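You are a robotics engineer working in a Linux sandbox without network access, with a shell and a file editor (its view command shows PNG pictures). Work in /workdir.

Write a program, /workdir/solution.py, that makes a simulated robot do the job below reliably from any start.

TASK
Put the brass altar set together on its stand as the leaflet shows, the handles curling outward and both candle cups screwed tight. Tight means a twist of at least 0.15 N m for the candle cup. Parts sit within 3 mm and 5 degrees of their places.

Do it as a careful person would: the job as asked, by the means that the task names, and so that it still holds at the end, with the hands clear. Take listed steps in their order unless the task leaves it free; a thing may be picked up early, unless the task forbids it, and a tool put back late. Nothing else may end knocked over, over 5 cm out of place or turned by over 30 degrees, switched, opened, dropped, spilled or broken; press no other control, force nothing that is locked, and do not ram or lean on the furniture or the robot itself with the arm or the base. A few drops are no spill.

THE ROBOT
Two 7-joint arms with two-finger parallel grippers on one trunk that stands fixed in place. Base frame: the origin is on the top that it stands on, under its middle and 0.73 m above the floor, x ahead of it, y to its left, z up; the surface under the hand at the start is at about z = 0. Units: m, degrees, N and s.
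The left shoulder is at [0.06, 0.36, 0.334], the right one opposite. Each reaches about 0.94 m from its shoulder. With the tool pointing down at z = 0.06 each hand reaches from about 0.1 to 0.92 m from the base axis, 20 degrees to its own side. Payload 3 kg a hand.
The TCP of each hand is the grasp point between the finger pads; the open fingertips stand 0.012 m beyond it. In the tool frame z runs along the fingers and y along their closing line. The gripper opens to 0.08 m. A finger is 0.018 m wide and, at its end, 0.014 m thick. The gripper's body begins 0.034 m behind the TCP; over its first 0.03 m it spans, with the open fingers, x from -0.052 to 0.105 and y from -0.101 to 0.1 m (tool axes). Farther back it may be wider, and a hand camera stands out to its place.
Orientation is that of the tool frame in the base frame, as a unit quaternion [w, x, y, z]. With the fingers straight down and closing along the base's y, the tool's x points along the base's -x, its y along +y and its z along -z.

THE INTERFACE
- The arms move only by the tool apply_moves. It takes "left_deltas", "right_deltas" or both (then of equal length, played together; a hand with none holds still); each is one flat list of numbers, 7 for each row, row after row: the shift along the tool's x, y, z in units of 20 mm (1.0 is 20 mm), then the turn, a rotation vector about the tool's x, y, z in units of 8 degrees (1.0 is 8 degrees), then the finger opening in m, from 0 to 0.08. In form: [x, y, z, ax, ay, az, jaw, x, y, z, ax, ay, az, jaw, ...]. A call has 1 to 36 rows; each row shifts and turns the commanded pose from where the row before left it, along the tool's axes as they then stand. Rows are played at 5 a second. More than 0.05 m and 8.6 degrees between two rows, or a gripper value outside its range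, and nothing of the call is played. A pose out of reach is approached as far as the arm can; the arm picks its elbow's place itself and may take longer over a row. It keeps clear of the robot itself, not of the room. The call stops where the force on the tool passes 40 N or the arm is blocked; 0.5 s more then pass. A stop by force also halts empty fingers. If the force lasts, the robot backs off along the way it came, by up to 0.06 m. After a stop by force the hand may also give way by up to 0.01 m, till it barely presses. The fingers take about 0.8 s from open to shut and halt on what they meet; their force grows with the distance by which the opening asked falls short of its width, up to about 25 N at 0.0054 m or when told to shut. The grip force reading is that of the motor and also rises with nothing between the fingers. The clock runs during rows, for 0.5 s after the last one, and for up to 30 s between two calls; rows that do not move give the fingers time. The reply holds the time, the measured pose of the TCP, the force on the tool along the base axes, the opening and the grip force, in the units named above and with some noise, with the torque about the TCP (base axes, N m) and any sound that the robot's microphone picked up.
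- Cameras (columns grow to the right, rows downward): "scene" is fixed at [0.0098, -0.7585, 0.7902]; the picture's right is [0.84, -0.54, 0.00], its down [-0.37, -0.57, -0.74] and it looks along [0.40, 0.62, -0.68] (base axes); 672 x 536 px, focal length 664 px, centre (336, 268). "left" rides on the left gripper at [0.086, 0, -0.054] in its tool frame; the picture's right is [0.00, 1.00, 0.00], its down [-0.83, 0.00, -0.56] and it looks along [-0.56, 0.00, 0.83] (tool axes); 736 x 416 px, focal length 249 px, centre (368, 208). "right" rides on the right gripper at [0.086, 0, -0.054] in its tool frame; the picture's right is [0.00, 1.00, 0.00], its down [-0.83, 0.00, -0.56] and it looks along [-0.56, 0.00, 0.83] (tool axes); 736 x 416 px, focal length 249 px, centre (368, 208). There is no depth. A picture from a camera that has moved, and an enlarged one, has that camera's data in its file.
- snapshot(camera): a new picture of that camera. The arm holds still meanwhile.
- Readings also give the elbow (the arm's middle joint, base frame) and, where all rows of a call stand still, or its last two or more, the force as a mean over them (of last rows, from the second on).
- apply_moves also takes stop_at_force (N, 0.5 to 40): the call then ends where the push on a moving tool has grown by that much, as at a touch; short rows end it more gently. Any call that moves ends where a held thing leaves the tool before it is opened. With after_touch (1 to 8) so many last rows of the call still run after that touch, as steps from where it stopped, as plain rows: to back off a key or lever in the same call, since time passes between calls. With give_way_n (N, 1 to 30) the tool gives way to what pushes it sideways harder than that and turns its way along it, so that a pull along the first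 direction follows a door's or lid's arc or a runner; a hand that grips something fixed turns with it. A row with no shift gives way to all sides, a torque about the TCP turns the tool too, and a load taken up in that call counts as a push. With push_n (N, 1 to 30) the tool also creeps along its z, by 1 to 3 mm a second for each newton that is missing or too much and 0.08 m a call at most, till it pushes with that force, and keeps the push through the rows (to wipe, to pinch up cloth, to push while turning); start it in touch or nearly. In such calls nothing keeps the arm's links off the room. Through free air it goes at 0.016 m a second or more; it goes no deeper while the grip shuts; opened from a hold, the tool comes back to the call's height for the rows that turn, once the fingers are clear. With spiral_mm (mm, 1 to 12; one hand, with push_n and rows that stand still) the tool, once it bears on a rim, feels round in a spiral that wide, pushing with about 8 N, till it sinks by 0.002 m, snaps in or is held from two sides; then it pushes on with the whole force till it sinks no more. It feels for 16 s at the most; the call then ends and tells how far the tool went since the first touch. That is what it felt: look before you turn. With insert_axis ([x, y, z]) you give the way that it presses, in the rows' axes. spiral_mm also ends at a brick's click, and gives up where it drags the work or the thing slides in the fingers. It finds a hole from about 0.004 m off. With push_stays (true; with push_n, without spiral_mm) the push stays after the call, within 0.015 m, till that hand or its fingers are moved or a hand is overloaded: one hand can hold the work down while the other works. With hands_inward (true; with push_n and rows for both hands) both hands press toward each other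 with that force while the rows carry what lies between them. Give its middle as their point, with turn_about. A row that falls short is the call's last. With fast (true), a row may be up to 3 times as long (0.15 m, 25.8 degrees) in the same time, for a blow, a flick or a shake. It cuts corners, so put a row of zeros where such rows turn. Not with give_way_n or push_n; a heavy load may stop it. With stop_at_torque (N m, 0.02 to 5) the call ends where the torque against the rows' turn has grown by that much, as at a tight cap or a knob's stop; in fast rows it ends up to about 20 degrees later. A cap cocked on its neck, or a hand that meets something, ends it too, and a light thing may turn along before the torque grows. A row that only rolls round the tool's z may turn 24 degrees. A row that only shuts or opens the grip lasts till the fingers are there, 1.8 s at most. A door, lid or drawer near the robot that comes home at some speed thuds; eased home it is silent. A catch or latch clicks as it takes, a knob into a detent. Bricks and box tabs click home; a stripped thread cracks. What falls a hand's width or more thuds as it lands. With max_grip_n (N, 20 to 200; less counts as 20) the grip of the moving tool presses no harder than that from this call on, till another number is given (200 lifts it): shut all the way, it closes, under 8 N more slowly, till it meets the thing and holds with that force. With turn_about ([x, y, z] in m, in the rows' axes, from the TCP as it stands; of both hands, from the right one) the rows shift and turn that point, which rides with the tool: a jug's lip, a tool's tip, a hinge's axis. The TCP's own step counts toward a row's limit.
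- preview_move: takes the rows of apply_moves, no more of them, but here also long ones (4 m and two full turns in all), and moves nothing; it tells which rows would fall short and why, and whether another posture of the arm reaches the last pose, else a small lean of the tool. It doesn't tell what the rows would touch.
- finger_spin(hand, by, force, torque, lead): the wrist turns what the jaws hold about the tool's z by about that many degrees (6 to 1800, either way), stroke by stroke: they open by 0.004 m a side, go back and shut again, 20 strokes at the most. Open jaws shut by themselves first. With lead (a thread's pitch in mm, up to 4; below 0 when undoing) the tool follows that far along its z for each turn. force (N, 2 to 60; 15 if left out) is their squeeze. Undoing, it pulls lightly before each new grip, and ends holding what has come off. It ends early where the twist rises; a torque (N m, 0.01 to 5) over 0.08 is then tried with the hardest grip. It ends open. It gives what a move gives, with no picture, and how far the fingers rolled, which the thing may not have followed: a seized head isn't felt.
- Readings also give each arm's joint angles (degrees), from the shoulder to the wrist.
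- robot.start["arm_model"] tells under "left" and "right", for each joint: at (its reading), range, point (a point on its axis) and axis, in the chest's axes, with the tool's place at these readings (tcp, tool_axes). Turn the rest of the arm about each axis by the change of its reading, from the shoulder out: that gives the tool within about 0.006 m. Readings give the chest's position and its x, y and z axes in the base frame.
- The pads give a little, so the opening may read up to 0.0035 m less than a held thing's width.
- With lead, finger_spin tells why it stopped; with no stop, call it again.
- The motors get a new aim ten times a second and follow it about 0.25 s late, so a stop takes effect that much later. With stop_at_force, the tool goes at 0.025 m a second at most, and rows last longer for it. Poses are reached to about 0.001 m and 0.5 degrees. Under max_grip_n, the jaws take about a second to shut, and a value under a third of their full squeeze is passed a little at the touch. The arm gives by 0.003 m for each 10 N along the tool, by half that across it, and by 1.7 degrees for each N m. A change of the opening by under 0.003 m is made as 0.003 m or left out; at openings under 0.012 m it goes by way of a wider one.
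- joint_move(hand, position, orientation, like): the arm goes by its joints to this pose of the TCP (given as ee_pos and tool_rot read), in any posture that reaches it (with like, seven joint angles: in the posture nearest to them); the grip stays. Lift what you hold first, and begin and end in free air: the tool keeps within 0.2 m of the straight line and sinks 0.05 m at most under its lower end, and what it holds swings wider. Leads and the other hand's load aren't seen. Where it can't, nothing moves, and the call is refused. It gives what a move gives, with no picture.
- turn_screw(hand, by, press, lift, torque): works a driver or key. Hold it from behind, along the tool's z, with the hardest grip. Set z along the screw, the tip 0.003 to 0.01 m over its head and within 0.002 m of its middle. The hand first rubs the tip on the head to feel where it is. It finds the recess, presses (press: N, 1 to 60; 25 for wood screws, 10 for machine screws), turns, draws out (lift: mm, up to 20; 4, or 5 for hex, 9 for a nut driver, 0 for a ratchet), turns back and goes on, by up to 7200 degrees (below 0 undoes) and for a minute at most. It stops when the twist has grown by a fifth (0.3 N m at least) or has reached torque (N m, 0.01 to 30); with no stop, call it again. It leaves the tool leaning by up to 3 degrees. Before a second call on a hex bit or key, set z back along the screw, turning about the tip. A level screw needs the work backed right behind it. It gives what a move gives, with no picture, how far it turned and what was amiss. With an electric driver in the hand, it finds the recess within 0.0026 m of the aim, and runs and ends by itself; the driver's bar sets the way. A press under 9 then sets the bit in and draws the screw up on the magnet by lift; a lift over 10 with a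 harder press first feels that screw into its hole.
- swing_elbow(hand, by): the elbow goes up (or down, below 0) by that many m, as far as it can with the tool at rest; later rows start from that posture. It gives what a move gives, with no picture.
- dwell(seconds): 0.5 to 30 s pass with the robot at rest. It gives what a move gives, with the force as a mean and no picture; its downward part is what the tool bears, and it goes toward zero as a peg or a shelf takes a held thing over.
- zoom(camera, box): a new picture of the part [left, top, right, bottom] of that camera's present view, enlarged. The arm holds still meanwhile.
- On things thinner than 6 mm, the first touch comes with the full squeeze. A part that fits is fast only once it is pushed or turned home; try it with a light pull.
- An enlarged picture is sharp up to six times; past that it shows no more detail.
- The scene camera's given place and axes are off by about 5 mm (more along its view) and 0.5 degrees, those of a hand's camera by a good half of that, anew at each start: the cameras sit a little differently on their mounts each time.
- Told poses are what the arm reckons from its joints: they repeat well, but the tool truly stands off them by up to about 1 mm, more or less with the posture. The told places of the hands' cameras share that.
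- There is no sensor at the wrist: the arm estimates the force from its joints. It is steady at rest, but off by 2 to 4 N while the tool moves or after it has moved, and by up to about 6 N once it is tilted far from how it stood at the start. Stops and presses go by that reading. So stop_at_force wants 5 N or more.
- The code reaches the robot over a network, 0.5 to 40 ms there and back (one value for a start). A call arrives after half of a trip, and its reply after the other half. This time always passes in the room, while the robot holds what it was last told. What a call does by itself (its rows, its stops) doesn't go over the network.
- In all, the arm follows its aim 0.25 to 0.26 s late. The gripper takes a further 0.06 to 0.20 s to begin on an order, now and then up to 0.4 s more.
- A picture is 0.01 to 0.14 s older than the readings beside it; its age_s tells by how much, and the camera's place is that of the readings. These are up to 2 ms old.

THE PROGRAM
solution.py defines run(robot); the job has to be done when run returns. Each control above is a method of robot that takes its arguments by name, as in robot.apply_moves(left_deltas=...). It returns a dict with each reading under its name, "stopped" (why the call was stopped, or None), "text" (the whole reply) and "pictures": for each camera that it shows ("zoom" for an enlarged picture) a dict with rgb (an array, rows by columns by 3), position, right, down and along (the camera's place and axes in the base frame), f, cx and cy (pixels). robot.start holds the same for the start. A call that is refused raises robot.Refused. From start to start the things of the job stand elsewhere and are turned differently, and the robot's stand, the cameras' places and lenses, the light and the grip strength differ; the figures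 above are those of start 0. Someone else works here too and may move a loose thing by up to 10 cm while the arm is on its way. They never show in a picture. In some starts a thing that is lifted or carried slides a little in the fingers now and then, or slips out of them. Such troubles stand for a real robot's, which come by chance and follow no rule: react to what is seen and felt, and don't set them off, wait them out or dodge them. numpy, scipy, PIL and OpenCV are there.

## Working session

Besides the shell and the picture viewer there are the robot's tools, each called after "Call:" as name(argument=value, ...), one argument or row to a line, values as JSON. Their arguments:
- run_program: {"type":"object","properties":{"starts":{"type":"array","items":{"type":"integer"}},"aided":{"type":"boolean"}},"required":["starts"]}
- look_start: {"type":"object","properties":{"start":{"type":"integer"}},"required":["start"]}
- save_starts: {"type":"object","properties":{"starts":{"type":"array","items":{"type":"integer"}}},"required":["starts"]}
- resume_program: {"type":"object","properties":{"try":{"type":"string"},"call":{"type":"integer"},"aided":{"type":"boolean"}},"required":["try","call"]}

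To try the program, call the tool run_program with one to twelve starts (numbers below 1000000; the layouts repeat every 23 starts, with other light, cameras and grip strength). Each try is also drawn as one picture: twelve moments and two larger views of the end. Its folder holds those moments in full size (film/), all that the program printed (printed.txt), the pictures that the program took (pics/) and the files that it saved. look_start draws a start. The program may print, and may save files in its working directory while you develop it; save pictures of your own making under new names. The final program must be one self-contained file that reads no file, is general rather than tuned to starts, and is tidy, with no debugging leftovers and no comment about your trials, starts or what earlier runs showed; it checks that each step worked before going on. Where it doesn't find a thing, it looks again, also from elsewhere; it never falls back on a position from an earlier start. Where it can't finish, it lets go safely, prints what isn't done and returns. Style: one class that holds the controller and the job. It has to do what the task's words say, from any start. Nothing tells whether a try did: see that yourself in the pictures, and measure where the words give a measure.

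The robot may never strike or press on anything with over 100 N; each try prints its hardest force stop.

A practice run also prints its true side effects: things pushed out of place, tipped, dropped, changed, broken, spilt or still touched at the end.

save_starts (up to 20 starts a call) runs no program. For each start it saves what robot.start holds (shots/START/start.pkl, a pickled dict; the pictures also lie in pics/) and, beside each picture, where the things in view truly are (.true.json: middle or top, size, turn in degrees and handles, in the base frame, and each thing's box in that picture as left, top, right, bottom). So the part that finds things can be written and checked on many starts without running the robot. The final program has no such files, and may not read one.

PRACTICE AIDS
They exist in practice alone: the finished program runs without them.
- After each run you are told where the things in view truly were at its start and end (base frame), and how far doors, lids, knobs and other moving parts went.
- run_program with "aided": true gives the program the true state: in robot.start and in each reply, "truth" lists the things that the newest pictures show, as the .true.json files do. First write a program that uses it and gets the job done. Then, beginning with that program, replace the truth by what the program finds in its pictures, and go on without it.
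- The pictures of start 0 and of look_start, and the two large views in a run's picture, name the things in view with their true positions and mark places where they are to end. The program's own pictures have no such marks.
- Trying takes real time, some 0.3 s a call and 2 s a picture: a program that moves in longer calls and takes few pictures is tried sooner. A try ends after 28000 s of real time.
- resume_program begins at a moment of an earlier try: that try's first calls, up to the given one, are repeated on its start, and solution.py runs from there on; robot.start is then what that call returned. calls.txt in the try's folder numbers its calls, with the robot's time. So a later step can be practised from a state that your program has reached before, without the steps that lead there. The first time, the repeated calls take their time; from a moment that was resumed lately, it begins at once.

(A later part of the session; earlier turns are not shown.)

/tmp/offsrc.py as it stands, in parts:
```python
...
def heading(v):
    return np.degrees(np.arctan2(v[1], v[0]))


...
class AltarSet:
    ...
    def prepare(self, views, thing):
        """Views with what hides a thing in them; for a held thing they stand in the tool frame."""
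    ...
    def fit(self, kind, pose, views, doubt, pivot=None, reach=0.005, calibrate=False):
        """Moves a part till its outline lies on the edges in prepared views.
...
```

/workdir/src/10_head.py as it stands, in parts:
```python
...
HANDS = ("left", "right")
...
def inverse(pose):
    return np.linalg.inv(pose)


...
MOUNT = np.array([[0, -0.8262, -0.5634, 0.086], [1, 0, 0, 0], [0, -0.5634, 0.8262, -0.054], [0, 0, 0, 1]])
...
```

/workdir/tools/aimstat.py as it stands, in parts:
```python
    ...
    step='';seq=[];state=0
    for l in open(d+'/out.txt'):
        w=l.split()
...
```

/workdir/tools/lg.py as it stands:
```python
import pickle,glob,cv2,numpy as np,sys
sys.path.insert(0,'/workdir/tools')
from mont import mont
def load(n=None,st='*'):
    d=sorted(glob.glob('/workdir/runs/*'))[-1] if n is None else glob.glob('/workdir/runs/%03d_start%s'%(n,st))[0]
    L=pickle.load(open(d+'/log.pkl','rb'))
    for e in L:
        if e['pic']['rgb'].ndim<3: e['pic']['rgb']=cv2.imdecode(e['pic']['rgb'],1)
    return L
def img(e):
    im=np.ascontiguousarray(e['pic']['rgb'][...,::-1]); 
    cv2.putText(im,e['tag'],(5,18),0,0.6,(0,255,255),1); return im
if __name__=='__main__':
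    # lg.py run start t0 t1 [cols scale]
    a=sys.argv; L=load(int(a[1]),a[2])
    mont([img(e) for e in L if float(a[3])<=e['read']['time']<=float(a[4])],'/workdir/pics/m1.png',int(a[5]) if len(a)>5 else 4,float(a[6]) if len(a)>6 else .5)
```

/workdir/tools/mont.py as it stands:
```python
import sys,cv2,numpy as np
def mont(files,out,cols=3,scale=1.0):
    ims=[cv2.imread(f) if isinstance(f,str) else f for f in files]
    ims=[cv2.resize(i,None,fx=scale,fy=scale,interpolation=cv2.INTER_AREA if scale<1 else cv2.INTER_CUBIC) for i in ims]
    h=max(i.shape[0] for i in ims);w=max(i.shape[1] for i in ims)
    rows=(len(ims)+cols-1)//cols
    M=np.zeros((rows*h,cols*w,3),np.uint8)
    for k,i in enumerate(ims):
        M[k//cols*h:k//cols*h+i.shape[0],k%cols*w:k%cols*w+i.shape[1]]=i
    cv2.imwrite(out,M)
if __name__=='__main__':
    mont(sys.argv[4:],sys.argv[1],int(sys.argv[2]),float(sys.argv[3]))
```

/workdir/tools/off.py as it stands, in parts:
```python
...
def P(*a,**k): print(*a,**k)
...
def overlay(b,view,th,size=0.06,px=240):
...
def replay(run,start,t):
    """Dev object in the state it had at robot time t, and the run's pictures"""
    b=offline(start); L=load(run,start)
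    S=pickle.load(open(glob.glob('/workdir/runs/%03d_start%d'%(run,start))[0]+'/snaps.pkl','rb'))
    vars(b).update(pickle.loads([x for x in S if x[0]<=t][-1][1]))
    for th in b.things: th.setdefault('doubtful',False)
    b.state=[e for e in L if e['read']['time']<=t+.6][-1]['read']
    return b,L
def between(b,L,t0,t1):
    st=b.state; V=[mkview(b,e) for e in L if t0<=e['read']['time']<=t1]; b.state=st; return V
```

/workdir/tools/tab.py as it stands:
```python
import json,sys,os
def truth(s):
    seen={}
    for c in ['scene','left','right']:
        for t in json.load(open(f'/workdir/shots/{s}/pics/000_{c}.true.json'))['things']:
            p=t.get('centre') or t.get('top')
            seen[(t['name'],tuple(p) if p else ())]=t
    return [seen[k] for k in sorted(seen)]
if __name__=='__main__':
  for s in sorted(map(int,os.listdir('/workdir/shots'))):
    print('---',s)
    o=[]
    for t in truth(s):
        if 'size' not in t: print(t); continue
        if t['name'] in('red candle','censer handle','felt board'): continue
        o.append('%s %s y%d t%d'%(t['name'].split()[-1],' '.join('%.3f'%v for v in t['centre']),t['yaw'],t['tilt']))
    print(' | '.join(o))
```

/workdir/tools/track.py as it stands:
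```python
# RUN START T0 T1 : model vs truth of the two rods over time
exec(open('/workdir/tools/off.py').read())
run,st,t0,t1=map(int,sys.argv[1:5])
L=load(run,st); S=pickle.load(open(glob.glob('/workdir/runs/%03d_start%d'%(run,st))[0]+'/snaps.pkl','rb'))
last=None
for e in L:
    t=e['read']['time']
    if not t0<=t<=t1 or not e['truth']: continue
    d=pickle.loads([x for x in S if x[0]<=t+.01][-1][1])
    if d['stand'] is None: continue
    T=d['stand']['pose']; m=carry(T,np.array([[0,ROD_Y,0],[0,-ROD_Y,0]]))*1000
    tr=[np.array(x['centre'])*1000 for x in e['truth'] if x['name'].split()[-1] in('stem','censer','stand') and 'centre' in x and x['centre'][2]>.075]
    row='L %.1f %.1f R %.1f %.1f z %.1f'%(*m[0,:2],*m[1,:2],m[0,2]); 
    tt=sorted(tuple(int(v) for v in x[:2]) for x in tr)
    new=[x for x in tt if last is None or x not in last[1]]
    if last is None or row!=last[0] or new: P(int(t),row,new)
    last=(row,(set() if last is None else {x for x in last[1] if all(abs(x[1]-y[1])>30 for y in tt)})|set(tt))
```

View /workdir/pics/m1.png

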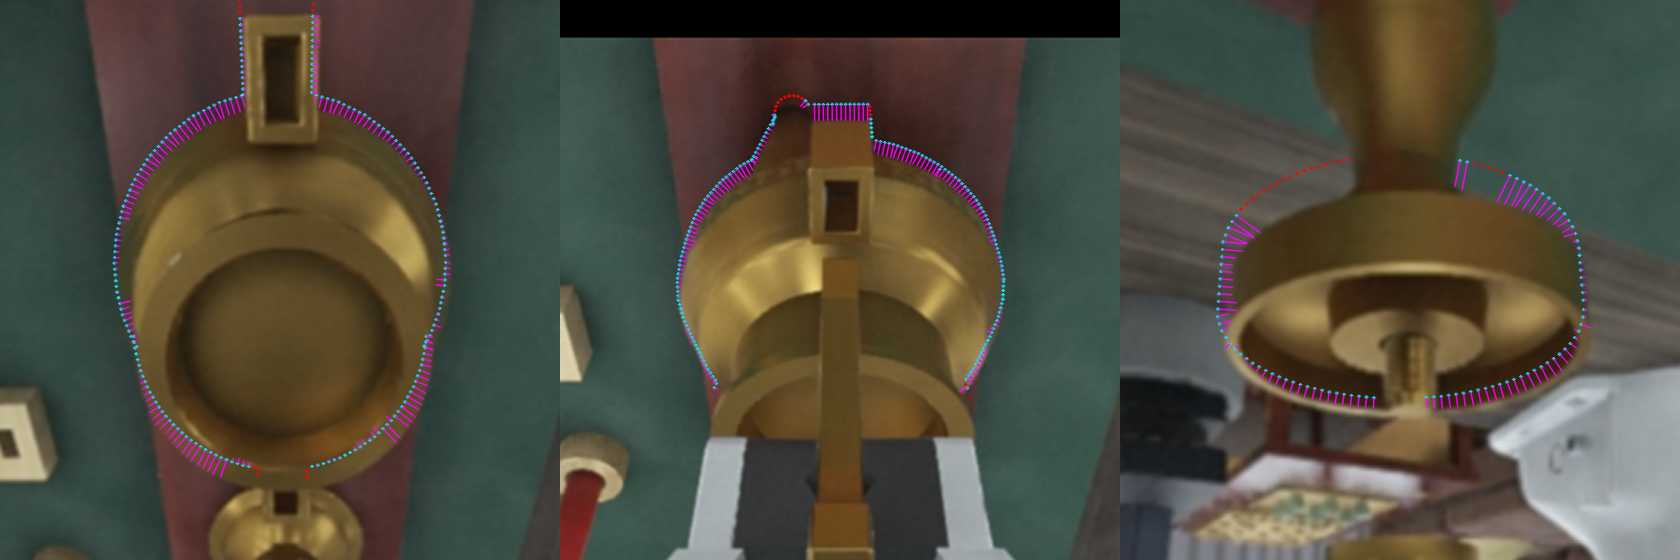

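```bash
cd /workdir
grep -h calibrated runs/041_start113/out.txt; cat > /tmp/t7.py <<'E'
exec(open('/workdir/tools/off.py').read())
import re
out=[]
for d in sorted(glob.glob('/workdir/runs/03[468]_*')+glob.glob('/workdir/runs/041_*')):
    S=pickle.load(open(d+'/snaps.pkl','rb')); m=pickle.loads(S[len(S)//2][1])['mount']
    txt=open(d+'/out.txt').read(); c=re.findall(r'calibrated (\w+) (\d) ([\d.]+)',txt)
    row=d[-12:].replace('start','')
    for h in HANDS:
        D=inverse(MOUNT)@m[h]; row+=' | %s %s %s'%([x[1:] for x in c if x[0]==h][-1][1],(D[:3,3]*1000).round(1),Rotation.from_matrix(D[:3,:3]).as_rotvec(degrees=True).round(2))
    P(row)
E
python3 /tmp/t7.py | sed 's/  */ /g'; sed -n '/^def hand_balls/,/^$/p;/^HAND/,/^$/p' src/10_head.py | head -30
```

```text
[45 41] calibrated right 5 0.82 [0.333 0.146 0.012] [ 0.16   5.516 -2.018]
[95 83] calibrated left 5 0.91 [0.335 0.145 0.012] [-5.041  1.443  1.159]
/034_46 | 0.94 [ 0. -2.9 -6. ] [-0.04 0.14 -0.21] | 0.91 [-1.7 -0.1 -1.3] [-0.08 0.04 0.07]
/034_47 | 0.90 [ 0.2 -3.4 -6.9] [-0.03 0. -0.16] | 0.91 [-0.8 0. -1.6] [0.15 0.11 0.26]
/034_49 | 0.93 [0.4 0.6 2.6] [-0.18 -0.03 -0.19] | 0.91 [ 2.1 -2.3 -3.4] [ 0.26 0.22 -0.12]
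/034_51 | 0.92 [ 0.2 0.3 -4. ] [-0.06 0.13 0.08] | 0.90 [-1.8 -2.9 -0.6] [ 0.18 -0.12 -0.15]
/034_52 | 0.93 [1.6 1.8 2.1] [-0.03 0. -0.27] | 0.95 [-1.7 -0.1 4.8] [-0.22 -0.02 0.21]
/034_53 | 0.90 [ 1.9 0.8 -3.1] [-0.24 0.22 -0.14] | 0.91 [-1.4 -0.9 -2.7] [-0.07 -0.08 0.06]
/034_54 | 0.90 [ 0.1 -1.3 -4.7] [-0.17 -0.18 -0.27] | 0.92 [ 2.8 -1.7 0.4] [ 0.34 0.17 -0.11]
/034_56 | 0.93 [ 0.3 0.5 -2. ] [-0.22 0.07 0.16] | 0.93 [ 0.5 -0.4 -1.3] [0.11 0.29 0.03]
/034_58 | 0.91 [-0.9 0.5 2.2] [ 0.01 0.24 -0.14] | 0.89 [ 2.9 -1. -3.8] [-0.06 -0.18 -0.2 ]
/034_65 | 0.91 [ 0.7 -1.1 -2.3] [ 0.1 0.01 -0.12] | 0.89 [ 0.6 -1.6 -2.6] [0.01 0.11 0.08]
/034_67 | 0.93 [ 1.4 1.5 -1.7] [0.07 0.33 0.14] | 0.94 [ 1.8 0.4 -0.2] [ 0.21 0.1 -0.18]
/034_68 | 0.94 [ 1.6 -2.5 -0.4] [-0.11 -0.07 -0.34] | 0.94 [-0.9 1.1 -0.4] [-0.17 0.25 0.15]
/036_71 | 0.91 [-1.5 -2.8 5.3] [0.04 0.01 0.1 ] | 0.94 [ 0.1 0.1 -4.1] [-0.21 0.07 0. ]
/036_73 | 0.91 [ 0.2 -0. 4.7] [-0.07 -0.37 0.02] | 0.94 [-0.3 0.7 -0.7] [0.25 0.05 0.22]
/036_76 | 0.91 [ 0.9 0. -0.3] [ 0.07 -0.17 -0.15] | 0.92 [ 4.2 -0.4 -0.9] [-0.08 0.1 -0.27]
/036_78 | 0.91 [ 0.4 1.3 -3.1] [-0.18 0.06 -0.1 ] | 0.84 [-2.1 -0.1 6.4] [ 0.05 -0.05 -0.18]
/036_80 | 0.87 [ 3.2 -1.4 2.7] [-0.39 -0.06 0.08] | 0.90 [-1.6 -1. -1.7] [-0. -0.43 0.28]
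/036_82 | 0.92 [ 0.3 2.1 -1. ] [ 0.23 0.13 -0.3 ] | 0.94 [ 0. 2.6 -0.9] [0.17 0.2 0.24]
/036_83 | 0.85 [-2.9 -2.7 0.4] [ 0.3 -0.19 0.01] | 0.88 [-1.8 4.3 1.1] [-0.06 0.04 0.3 ]
/036_84 | 0.86 [-0.4 -1.5 -0.2] [-0.09 -0.04 0.13] | 0.95 [-0.4 -1.8 -0.4] [ 0.34 -0.04 0.14]
/036_85 | 0.92 [-0.6 1.2 1.6] [ 0. -0.08 -0.15] | 0.90 [ 1.3 -1.6 -1.6] [ 0.33 -0.01 0.03]
/036_86 | 0.93 [-0.9 2.6 -6.1] [-0.05 -0.21 -0.07] | 0.90 [-1.1 1.3 -1.4] [-0.1 -0.32 -0.13]
/036_87 | 0.95 [ 1.3 1. -4.4] [-0.1 0.08 -0.39] | 0.92 [ 0.6 -0.4 3.8] [-0.03 -0. 0.01]
/036_89 | 0.90 [ 0.4 -0. -1.3] [-0.22 0. 0.02] | 0.92 [ 0.9 -0.6 -0.4] [ 0.02 0.1 -0.25]
038_105 | 0.94 [-0.3 0.9 1.1] [ 0.27 -0.13 -0.12] | 0.94 [ 0.4 -0.4 -3.1] [-0.09 -0.06 -0.05]
041_103 | 0.86 [-2.8 1.8 4.3] [-0.2 -0.3 0.03] | 0.89 [-0.3 -4.5 -3. ] [0.15 0.15 0.13]
041_104 | 0.91 [-0.4 -0.2 5.7] [ 0.02 -0.05 -0.11] | 0.91 [ 3. 2.4 -5.1] [ 0.17 -0.41 0.25]
041_106 | 0.90 [-0.5 1.8 -1.8] [ 0.24 0.08 -0.01] | 0.89 [-0. 0.2 6.6] [-0.03 -0.17 -0.16]
041_107 | 0.94 [ 1.4 -0.5 -5.2] [-0.29 0.45 0.08] | 0.93 [-3.2 -0.7 -5.1] [0.04 0.24 0.24]
041_113 | 0.91 [-5. 1.4 1.2] [-0.09 0.02 0.15] | 0.82 [ 0.2 5.5 -2. ] [ 1.68 -0.05 0.14]
HANDS = ("left", "right")
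OPEN = 0.08

def hand_balls(opening):
    """Balls (x, y, z, radius) that fill the hand, in the tool frame; the fingers' come first."""
    balls = []
    for side in (-1, 1):
        inner = opening / 2
        balls += [(x, side * (inner + y), z, 0.004) for x in (-0.0055, 0.0055) for y in (0.004, 0.0105)
                  for z in (-0.002, 0.0085)]
        balls += [(x, side * (inner + y), z, 0.007) for x in (-0.004, 0.004)
                  for y, z in ((0.013, -0.012), (0.018, -0.021), (0.019, -0.031))]
    balls += [(x, y, -0.042, 0.007) for x in (-0.013, 0.013) for y in np.linspace(-0.094, 0.094, 15)]
    balls += [(0, y, -0.058, 0.023) for y in np.linspace(-0.081, 0.081, 9)]
    balls += [(0, y, -0.088, 0.031) for y in np.linspace(-0.075, 0.075, 6)]
    balls += [(-0.047, y, z, 0.007) for y in (-0.015, 0, 0.015) for z in (-0.051, -0.078)]
    balls += [(-0.04, 0, -0.064, 0.017), (0.094, 0, -0.066, 0.018), (0.065, 0, -0.08, 0.01), (0.045, 0, -0.088, 0.01)]
    balls += [(0.096, y, -0.053, 0.005) for y in (-0.009, 0.009)]
    balls += [(0, 0, -0.14, 0.052), (0, 0.058, -0.13, 0.036), (0, -0.085, -0.112, 0.024), (0, 0, -0.19, 0.055),
              (0, 0, -0.23, 0.055)]
    return np.array(balls)
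```

```bash
cd /workdir; cat > /tmp/t8.py <<'E'
exec(open('/workdir/tools/off.py').read())
b,L=replay(41,113,44); b.note=lambda *a:0
V=[v for v in between(b,L,18,45.5) if v['f']>260 and v['hand']=='right']; P(len(V), b.stand['pose'][:3,3], heading(b.stand['pose'][:3,0]))
pr=b.prepare(V,b.stand); pose=b.stand['pose']; M=np.eye(4); ims=[]
for it in range(4):
    f=b.fit('stand',pose,[dict(v,pose=v['pose']@M) for v in pr],(0.01,0.01,0.003,.3,.3,3),reach=.006,calibrate=True)
    pose=f['pose']; M=M@f['mount']
    P('%.2f'%f['match'],f['count'],pose[:3,3]*1000,M[:3,3]*1000,Rotation.from_matrix(M[:3,:3]).as_rotvec(degrees=True))
    if it==0: ims=[overlay(b,dict(v,pose=v['pose']@M),dict(b.stand,pose=pose),.18,520) for v in V]
mont(ims,'/workdir/pics/m1.png',3,1)
E
python3 /tmp/t8.py
```

```text
4 [0.331 0.15  0.013] 0.09183010105085991
0.87 1465 [333.376 145.864  11.707] [ 0.066  5.814 -2.224] [ 1.736 -0.001  0.166]
0.87 1468 [333.576 145.916  11.747] [ 0.402  6.41  -2.249] [ 1.839 -0.049  0.187]
0.87 1467 [333.628 145.904  11.755] [ 0.473  6.289 -2.256] [ 1.81  -0.063  0.19 ]
0.87 1468 [333.658 145.891  11.757] [ 0.473  6.097 -2.26 ] [ 1.771 -0.065  0.193]
```

View /workdir/pics/m1.png

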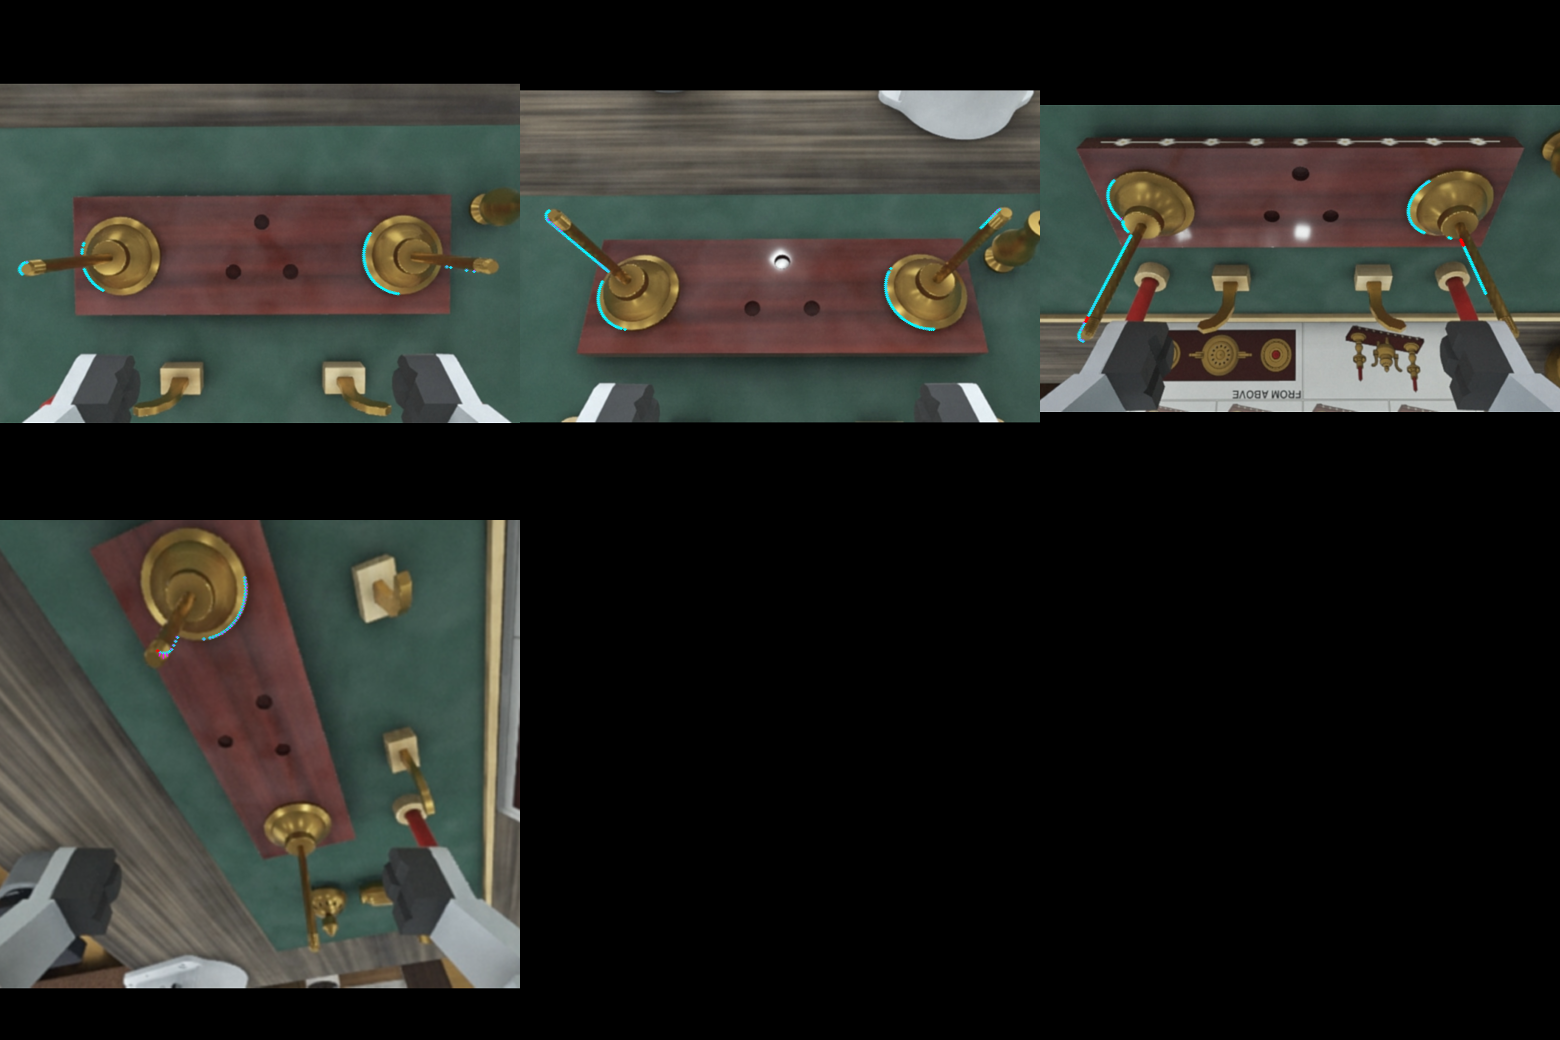

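```bash
cd /workdir && ls && wc -l src/*.py solution.py && cmp solution.py final_v2.py && echo same && cat src/40_see.py
```

```text
__pycache__
build.sh
dev
final_v1.py
final_v2.py
pics
runs
shots
solution.py
src
start0
tools
   102 src/10_head.py
   208 src/20_shapes.py
   304 src/30_arm.py
   187 src/40_see.py
   389 src/50_find.py
   390 src/60_handle.py
   252 src/70_job.py
     4 src/99_run.py
  1802 solution.py
  3638 total
same

    # ------------------------------------------------------------ seeing

    def view_of(self, hand, picture):
        """A picture with its camera's pose, its colour measures and the balls of the robot that may hide things."""
        told = shift(picture["position"])
        told[:3, :3] = Rotation.from_matrix(np.c_[picture["right"], picture["down"], picture["along"]]).as_matrix()
        tool = told @ inverse(MOUNT)
        self.offsets[hand].append(tool[:3, 3] - self.state[hand + "_ee_pos"])
        tool[:3, 3] -= np.median(self.offsets[hand], 0)
        rgb = cv2.GaussianBlur(picture["rgb"].astype(np.float32), (0, 0), 0.7)
        logs = np.log(rgb + 6)
        balls = []
        for arm in HANDS:
            own = hand_balls(self.width(arm))
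            centres, radii, _ = self.arm_balls(arm, self.joints(arm))
            own[:, :3] = carry(self.tool(arm), own[:, :3])
            balls += [own[:FINGER_BALLS]] if arm == hand else [own]
            balls += [np.c_[centres[0], radii + 0.015][:8 if arm == hand else None]]
        return dict(hand=hand, tool=tool, pose=tool @ self.mount[hand], f=picture["f"], balls=np.concatenate(balls),
                    centre=np.array([picture["cx"], picture["cy"]]) - 0.5, rgb=rgb, yellow=logs[..., 1] - logs[..., 2],
                    red=0.6 * (logs[..., 0] - logs[..., 1]), gold=(rgb[..., 1] - rgb[..., 2]) / 75)

    @staticmethod
    def project(view, points):
        """The pixels and the depths of points."""
        local = (points - view["pose"][:3, 3]) @ view["pose"][:3, :3]
        depth = np.maximum(local[..., 2], 0.01)
        return np.clip(view["f"] * local[..., :2] / depth[..., None] + view["centre"], -2e4, 2e4), depth

    @staticmethod
    def sample(image, pixels, outside=0.0):
        pixels = pixels.astype(np.float32)
        return cv2.remap(image, pixels[..., 0], pixels[..., 1], cv2.INTER_LINEAR, borderValue=(outside,) * 3)

    def paint(self, view, kind, pose, mask=None):
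        """Adds a part's silhouette to a mask."""
        mask = np.zeros(view["red"].shape, np.uint8) if mask is None else mask
        for piece in SHAPES[kind]:
            pixels, depth = self.project(view, carry(pose, piece))
            if depth.min() > 0.01:
                cv2.fillConvexPoly(mask, cv2.convexHull(np.round(pixels * 8).astype(np.int32)), 255, shift=3)
        return mask

    def cover(self, view, others, depth):
        """The mask of what a view can't tell about a part at some depth: other parts, and the robot in front."""
        mask = np.zeros(view["red"].shape, np.uint8)
        for other in others:
            if other["kind"] not in SCENERY and not other["doubtful"]:
                self.paint(view, other["kind"], view["tool"] @ other["grip"] if other["hand"] else other["pose"], mask)
        mask[max(0, int(self.project(view, carry(view["tool"], BODY_EDGE))[0][0, 1])):] = 255
        pixels, depths = self.project(view, view["balls"][:, :3])
        for pixel, distance, radius in zip(pixels, depths, view["balls"][:, 3]):
            if radius + 0.01 < distance < depth + radius + 0.02:
                size = view["f"] * (radius + 0.0015) / distance
                cv2.circle(mask, np.round(pixel).astype(int).tolist(), int(size), 255, -1)
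        return mask

    def prepare(self, views, thing):
        """Views with what hides a thing in them; for a held thing they stand in the tool frame."""
        prepared = []
        for view in views:
            frame = inverse(view["tool"]) if thing["hand"] else np.eye(4)
            place = view["tool"][:3, 3] if thing["hand"] else self.middle(thing)
            others = [other for other in self.others(thing) if not thing["hand"] or other["kind"] not in WOODEN]
            hidden = self.cover(view, others, self.project(view, place)[1])
            prepared.append(dict(view, hidden=hidden, pose=frame @ view["pose"]))
        return prepared

    def outline(self, view, kind, pose):
        """Points of a part (in its own frame) on its visible outline, and the outline's normals in the picture."""
        points, normals = [], []
        spacing = max(2.5, 0.0008 * view["f"] / self.project(view, pose[:3, 3])[1])
        for piece in SHAPES[kind]:
            pixels = self.project(view, carry(pose, piece))[0]
            hull = cv2.convexHull(pixels.astype(np.float32), returnPoints=False)[:, 0]
            after = np.roll(hull, -1)
            edges = pixels[after] - pixels[hull]
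            lengths = np.linalg.norm(edges, axis=1) + 1e-9
            ends = np.cumsum(lengths)
            marks = np.arange(spacing / 2, min(ends[-1], 6000), spacing)
            i = np.searchsorted(ends, marks)
            rest = ((ends[i] - marks) / lengths[i])[:, None]
            points.append(piece[hull[i]] * rest + piece[after[i]] * (1 - rest))
            normals.append(edges[i, ::-1] * (1, -1) / lengths[i, None])
        points, normals = np.concatenate(points), np.concatenate(normals)
        if not len(points):
            return points, normals
        across = self.project(view, carry(pose, points))[0][:, None] + normals[:, None] * np.array([[-3], [2], [4]])
        keep = self.sample(view["hidden"], across, 255).max(1) < 64
        keep &= self.sample(self.paint(view, kind, pose), across[:, 1:]).max(1) < 128
        return points[keep], normals[keep]

    def edges(self, view, kind, pixels, normals, reach):
        """How far along each normal the part's colour ends, in pixels, and how clear that edge is (0 to 1)."""
        stride = max(1.0, reach / 8)
        marks = np.arange(-11, 12) * stride
        tint = self.sample(view[{"candle": "red", "stand": "gold"}.get(kind, "yellow")],
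                           pixels[:, None] + normals[:, None] * marks[:, None], np.nan)
        tint = np.clip(tint, 0.15, 0.75)
        drop = np.nan_to_num(ndimage.correlate1d(tint, np.array([1, 1, 1, 0, -1, -1, -1]) / 3, axis=1)[:, 3:-3])
        marks = marks[3:-3]
        best = (drop * np.exp(-0.5 * (marks / (1.5 * reach)) ** 2)).argmax(1)
        clear = np.clip(drop[np.arange(len(best)), best] / 0.12 - 0.6, 0, 1)
        offsets = marks[best]
        if stride == 1:
            near = offsets[:, None] + np.arange(-3.5, 4, 0.5)
            colours = self.sample(view["rgb"], pixels[:, None] + normals[:, None] * near[..., None])
            change = colours[:, :-2] - colours[:, 2:]
            change = np.maximum((change * (colours[:, 1] - colours[:, -2])[:, None]).sum(2), 0)
            weights = np.maximum(change - 0.5 * change.max(1, keepdims=True), 0) + 1e-9
            offsets = (weights * near[:, 1:-1]).sum(1) / weights.sum(1)
        return offsets, clear

    def residuals(self, view, kind, pose, pivot, width):
        """For each outline point: how it answers to a step of the part and of the camera, its distance from the
        edge that is found within some width, how clear that edge is, and how exact it can be."""
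        points, normals = self.outline(view, kind, pose)
        if len(points) < 3:
            return np.zeros((0, 15))
        points = carry(pose, points)
        pixels, depth = self.project(view, points)
        pixel_size = depth / view["f"]
        offsets, clear = self.edges(view, kind, pixels, normals, max(3, width / pixel_size.mean()))
        local = np.c_[normals, -(normals * (pixels - view["centre"])).sum(1) / view["f"]]
        push = local @ view["pose"][:3, :3].T
        swing = np.cross(local, carry(inverse(view["pose"]), points))
        return np.c_[push, np.cross(points - pivot, push), -local, swing,
                     offsets * pixel_size, clear, np.maximum(0.0002, 0.6 * pixel_size)]

    def fit(self, kind, pose, views, doubt, pivot=None, reach=0.005, calibrate=False):
        """Moves a part till its outline lies on the edges in prepared views.

        The doubt is the spread of its pose along (m) and about (degrees) the axes, about a pivot. Each of several
        views may stand a little off its told place. The result has the pose, the match (the share of the outline
        that lies on an edge), the count of outline points and, when calibrating, the step of the camera's mount.
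        """
        views = [dict(view) for view in views]
        pivot = carry(pose, SOLIDS[kind]["middle"][None])[0] if pivot is None else np.array(pivot, float)
        prior = np.diag(np.r_[doubt[:3], np.radians(doubt[3:]), [0.004] * 3 + [0.01] * 3 if calibrate else [1e-7] * 6,
                              [3e-4 if len(views) > 1 else 1e-7] * (3 * len(views))] ** -2.0)
        total = np.zeros(len(prior))
        for width in (*np.geomspace(reach, 0.0008, 6), 0.0008):
            found = [self.residuals(view, kind, pose, pivot, width) for view in views]
            counts = [len(part) for part in found]
            if sum(counts) < 10:
                return dict(pose=pose, match=0.0, count=0, mount=np.eye(4))
            found, owners = np.concatenate(found), np.repeat(np.eye(len(views)), counts, 0)
            rows = np.c_[found[:, :12], -(owners[:, :, None] * found[:, None, :3]).reshape(len(found), -1)]
            errors, clear, scales = found[:, 12:].T
            step = np.zeros(len(prior))
            for slack in (1.0, 0.5, 0.3, 0.25, 0.25):
                misses = (errors - rows @ step) / np.maximum(scales, slack * width)
                weights = clear / (1 + misses ** 2) ** 2 / (4 * scales + width / 2) ** 2
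                step = np.linalg.solve(prior + rows.T @ (rows * weights[:, None]),
                                       rows.T @ (weights * errors) - prior @ total)
            total += step
            pose = about(pivot, nudge(step)) @ pose
            pivot = pivot + step[:3]
            for view, offset in zip(views, step[12:].reshape(-1, 3)):
                view["pose"] = shift(offset) @ view["pose"] @ nudge(step[6:12])
        good = (clear > 0.3) & (np.abs(errors - rows @ step) < 0.0002 + 1.5 * scales)
        return dict(pose=pose, match=good.mean(), count=len(good), mount=nudge(total[6:12]))

    def photo(self, hand, points=None, margin=0.015):
        """A view from the hand's camera, enlarged to take in some points with a margin around them."""
        full = self.robot.start["pictures"][hand]
        size = np.array(full["rgb"].shape[1::-1])
        zoom = 1.0
        if points is not None:
            pixels, depth = self.project(dict(pose=self.tool(hand) @ self.mount[hand], f=full["f"], centre=size / 2),
                                         np.array(points))
            border = full["f"] * margin / depth[:, None]
            low, high = np.clip((pixels - border).min(0), 0, size), np.clip((pixels + border).max(0), 0, size)
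            zoom = min(5.5, (size / (high - low + 1)).min())
        if zoom < 1.1:
            return self.view_of(hand, self.call("snapshot", camera=hand)["pictures"][hand])
        half = size / zoom / 2
        middle = np.clip((low + high) / 2, half, size - half)
        box = np.r_[middle - half, middle + half].round().astype(int).tolist()
        return self.view_of(hand, self.call("zoom", camera=hand, box=box)["pictures"]["zoom"])

    @staticmethod
    def aim(point, bearing, dip, distance, roll=0):
        """The tool pose that makes its camera look at a point along a bearing, dipping below the level."""
        camera = shift(point) @ turn(Z, bearing + 90) @ turn(X, 90 + dip) @ shift(0, 0, -distance) @ turn(Z, roll)
        return camera @ inverse(MOUNT)
```

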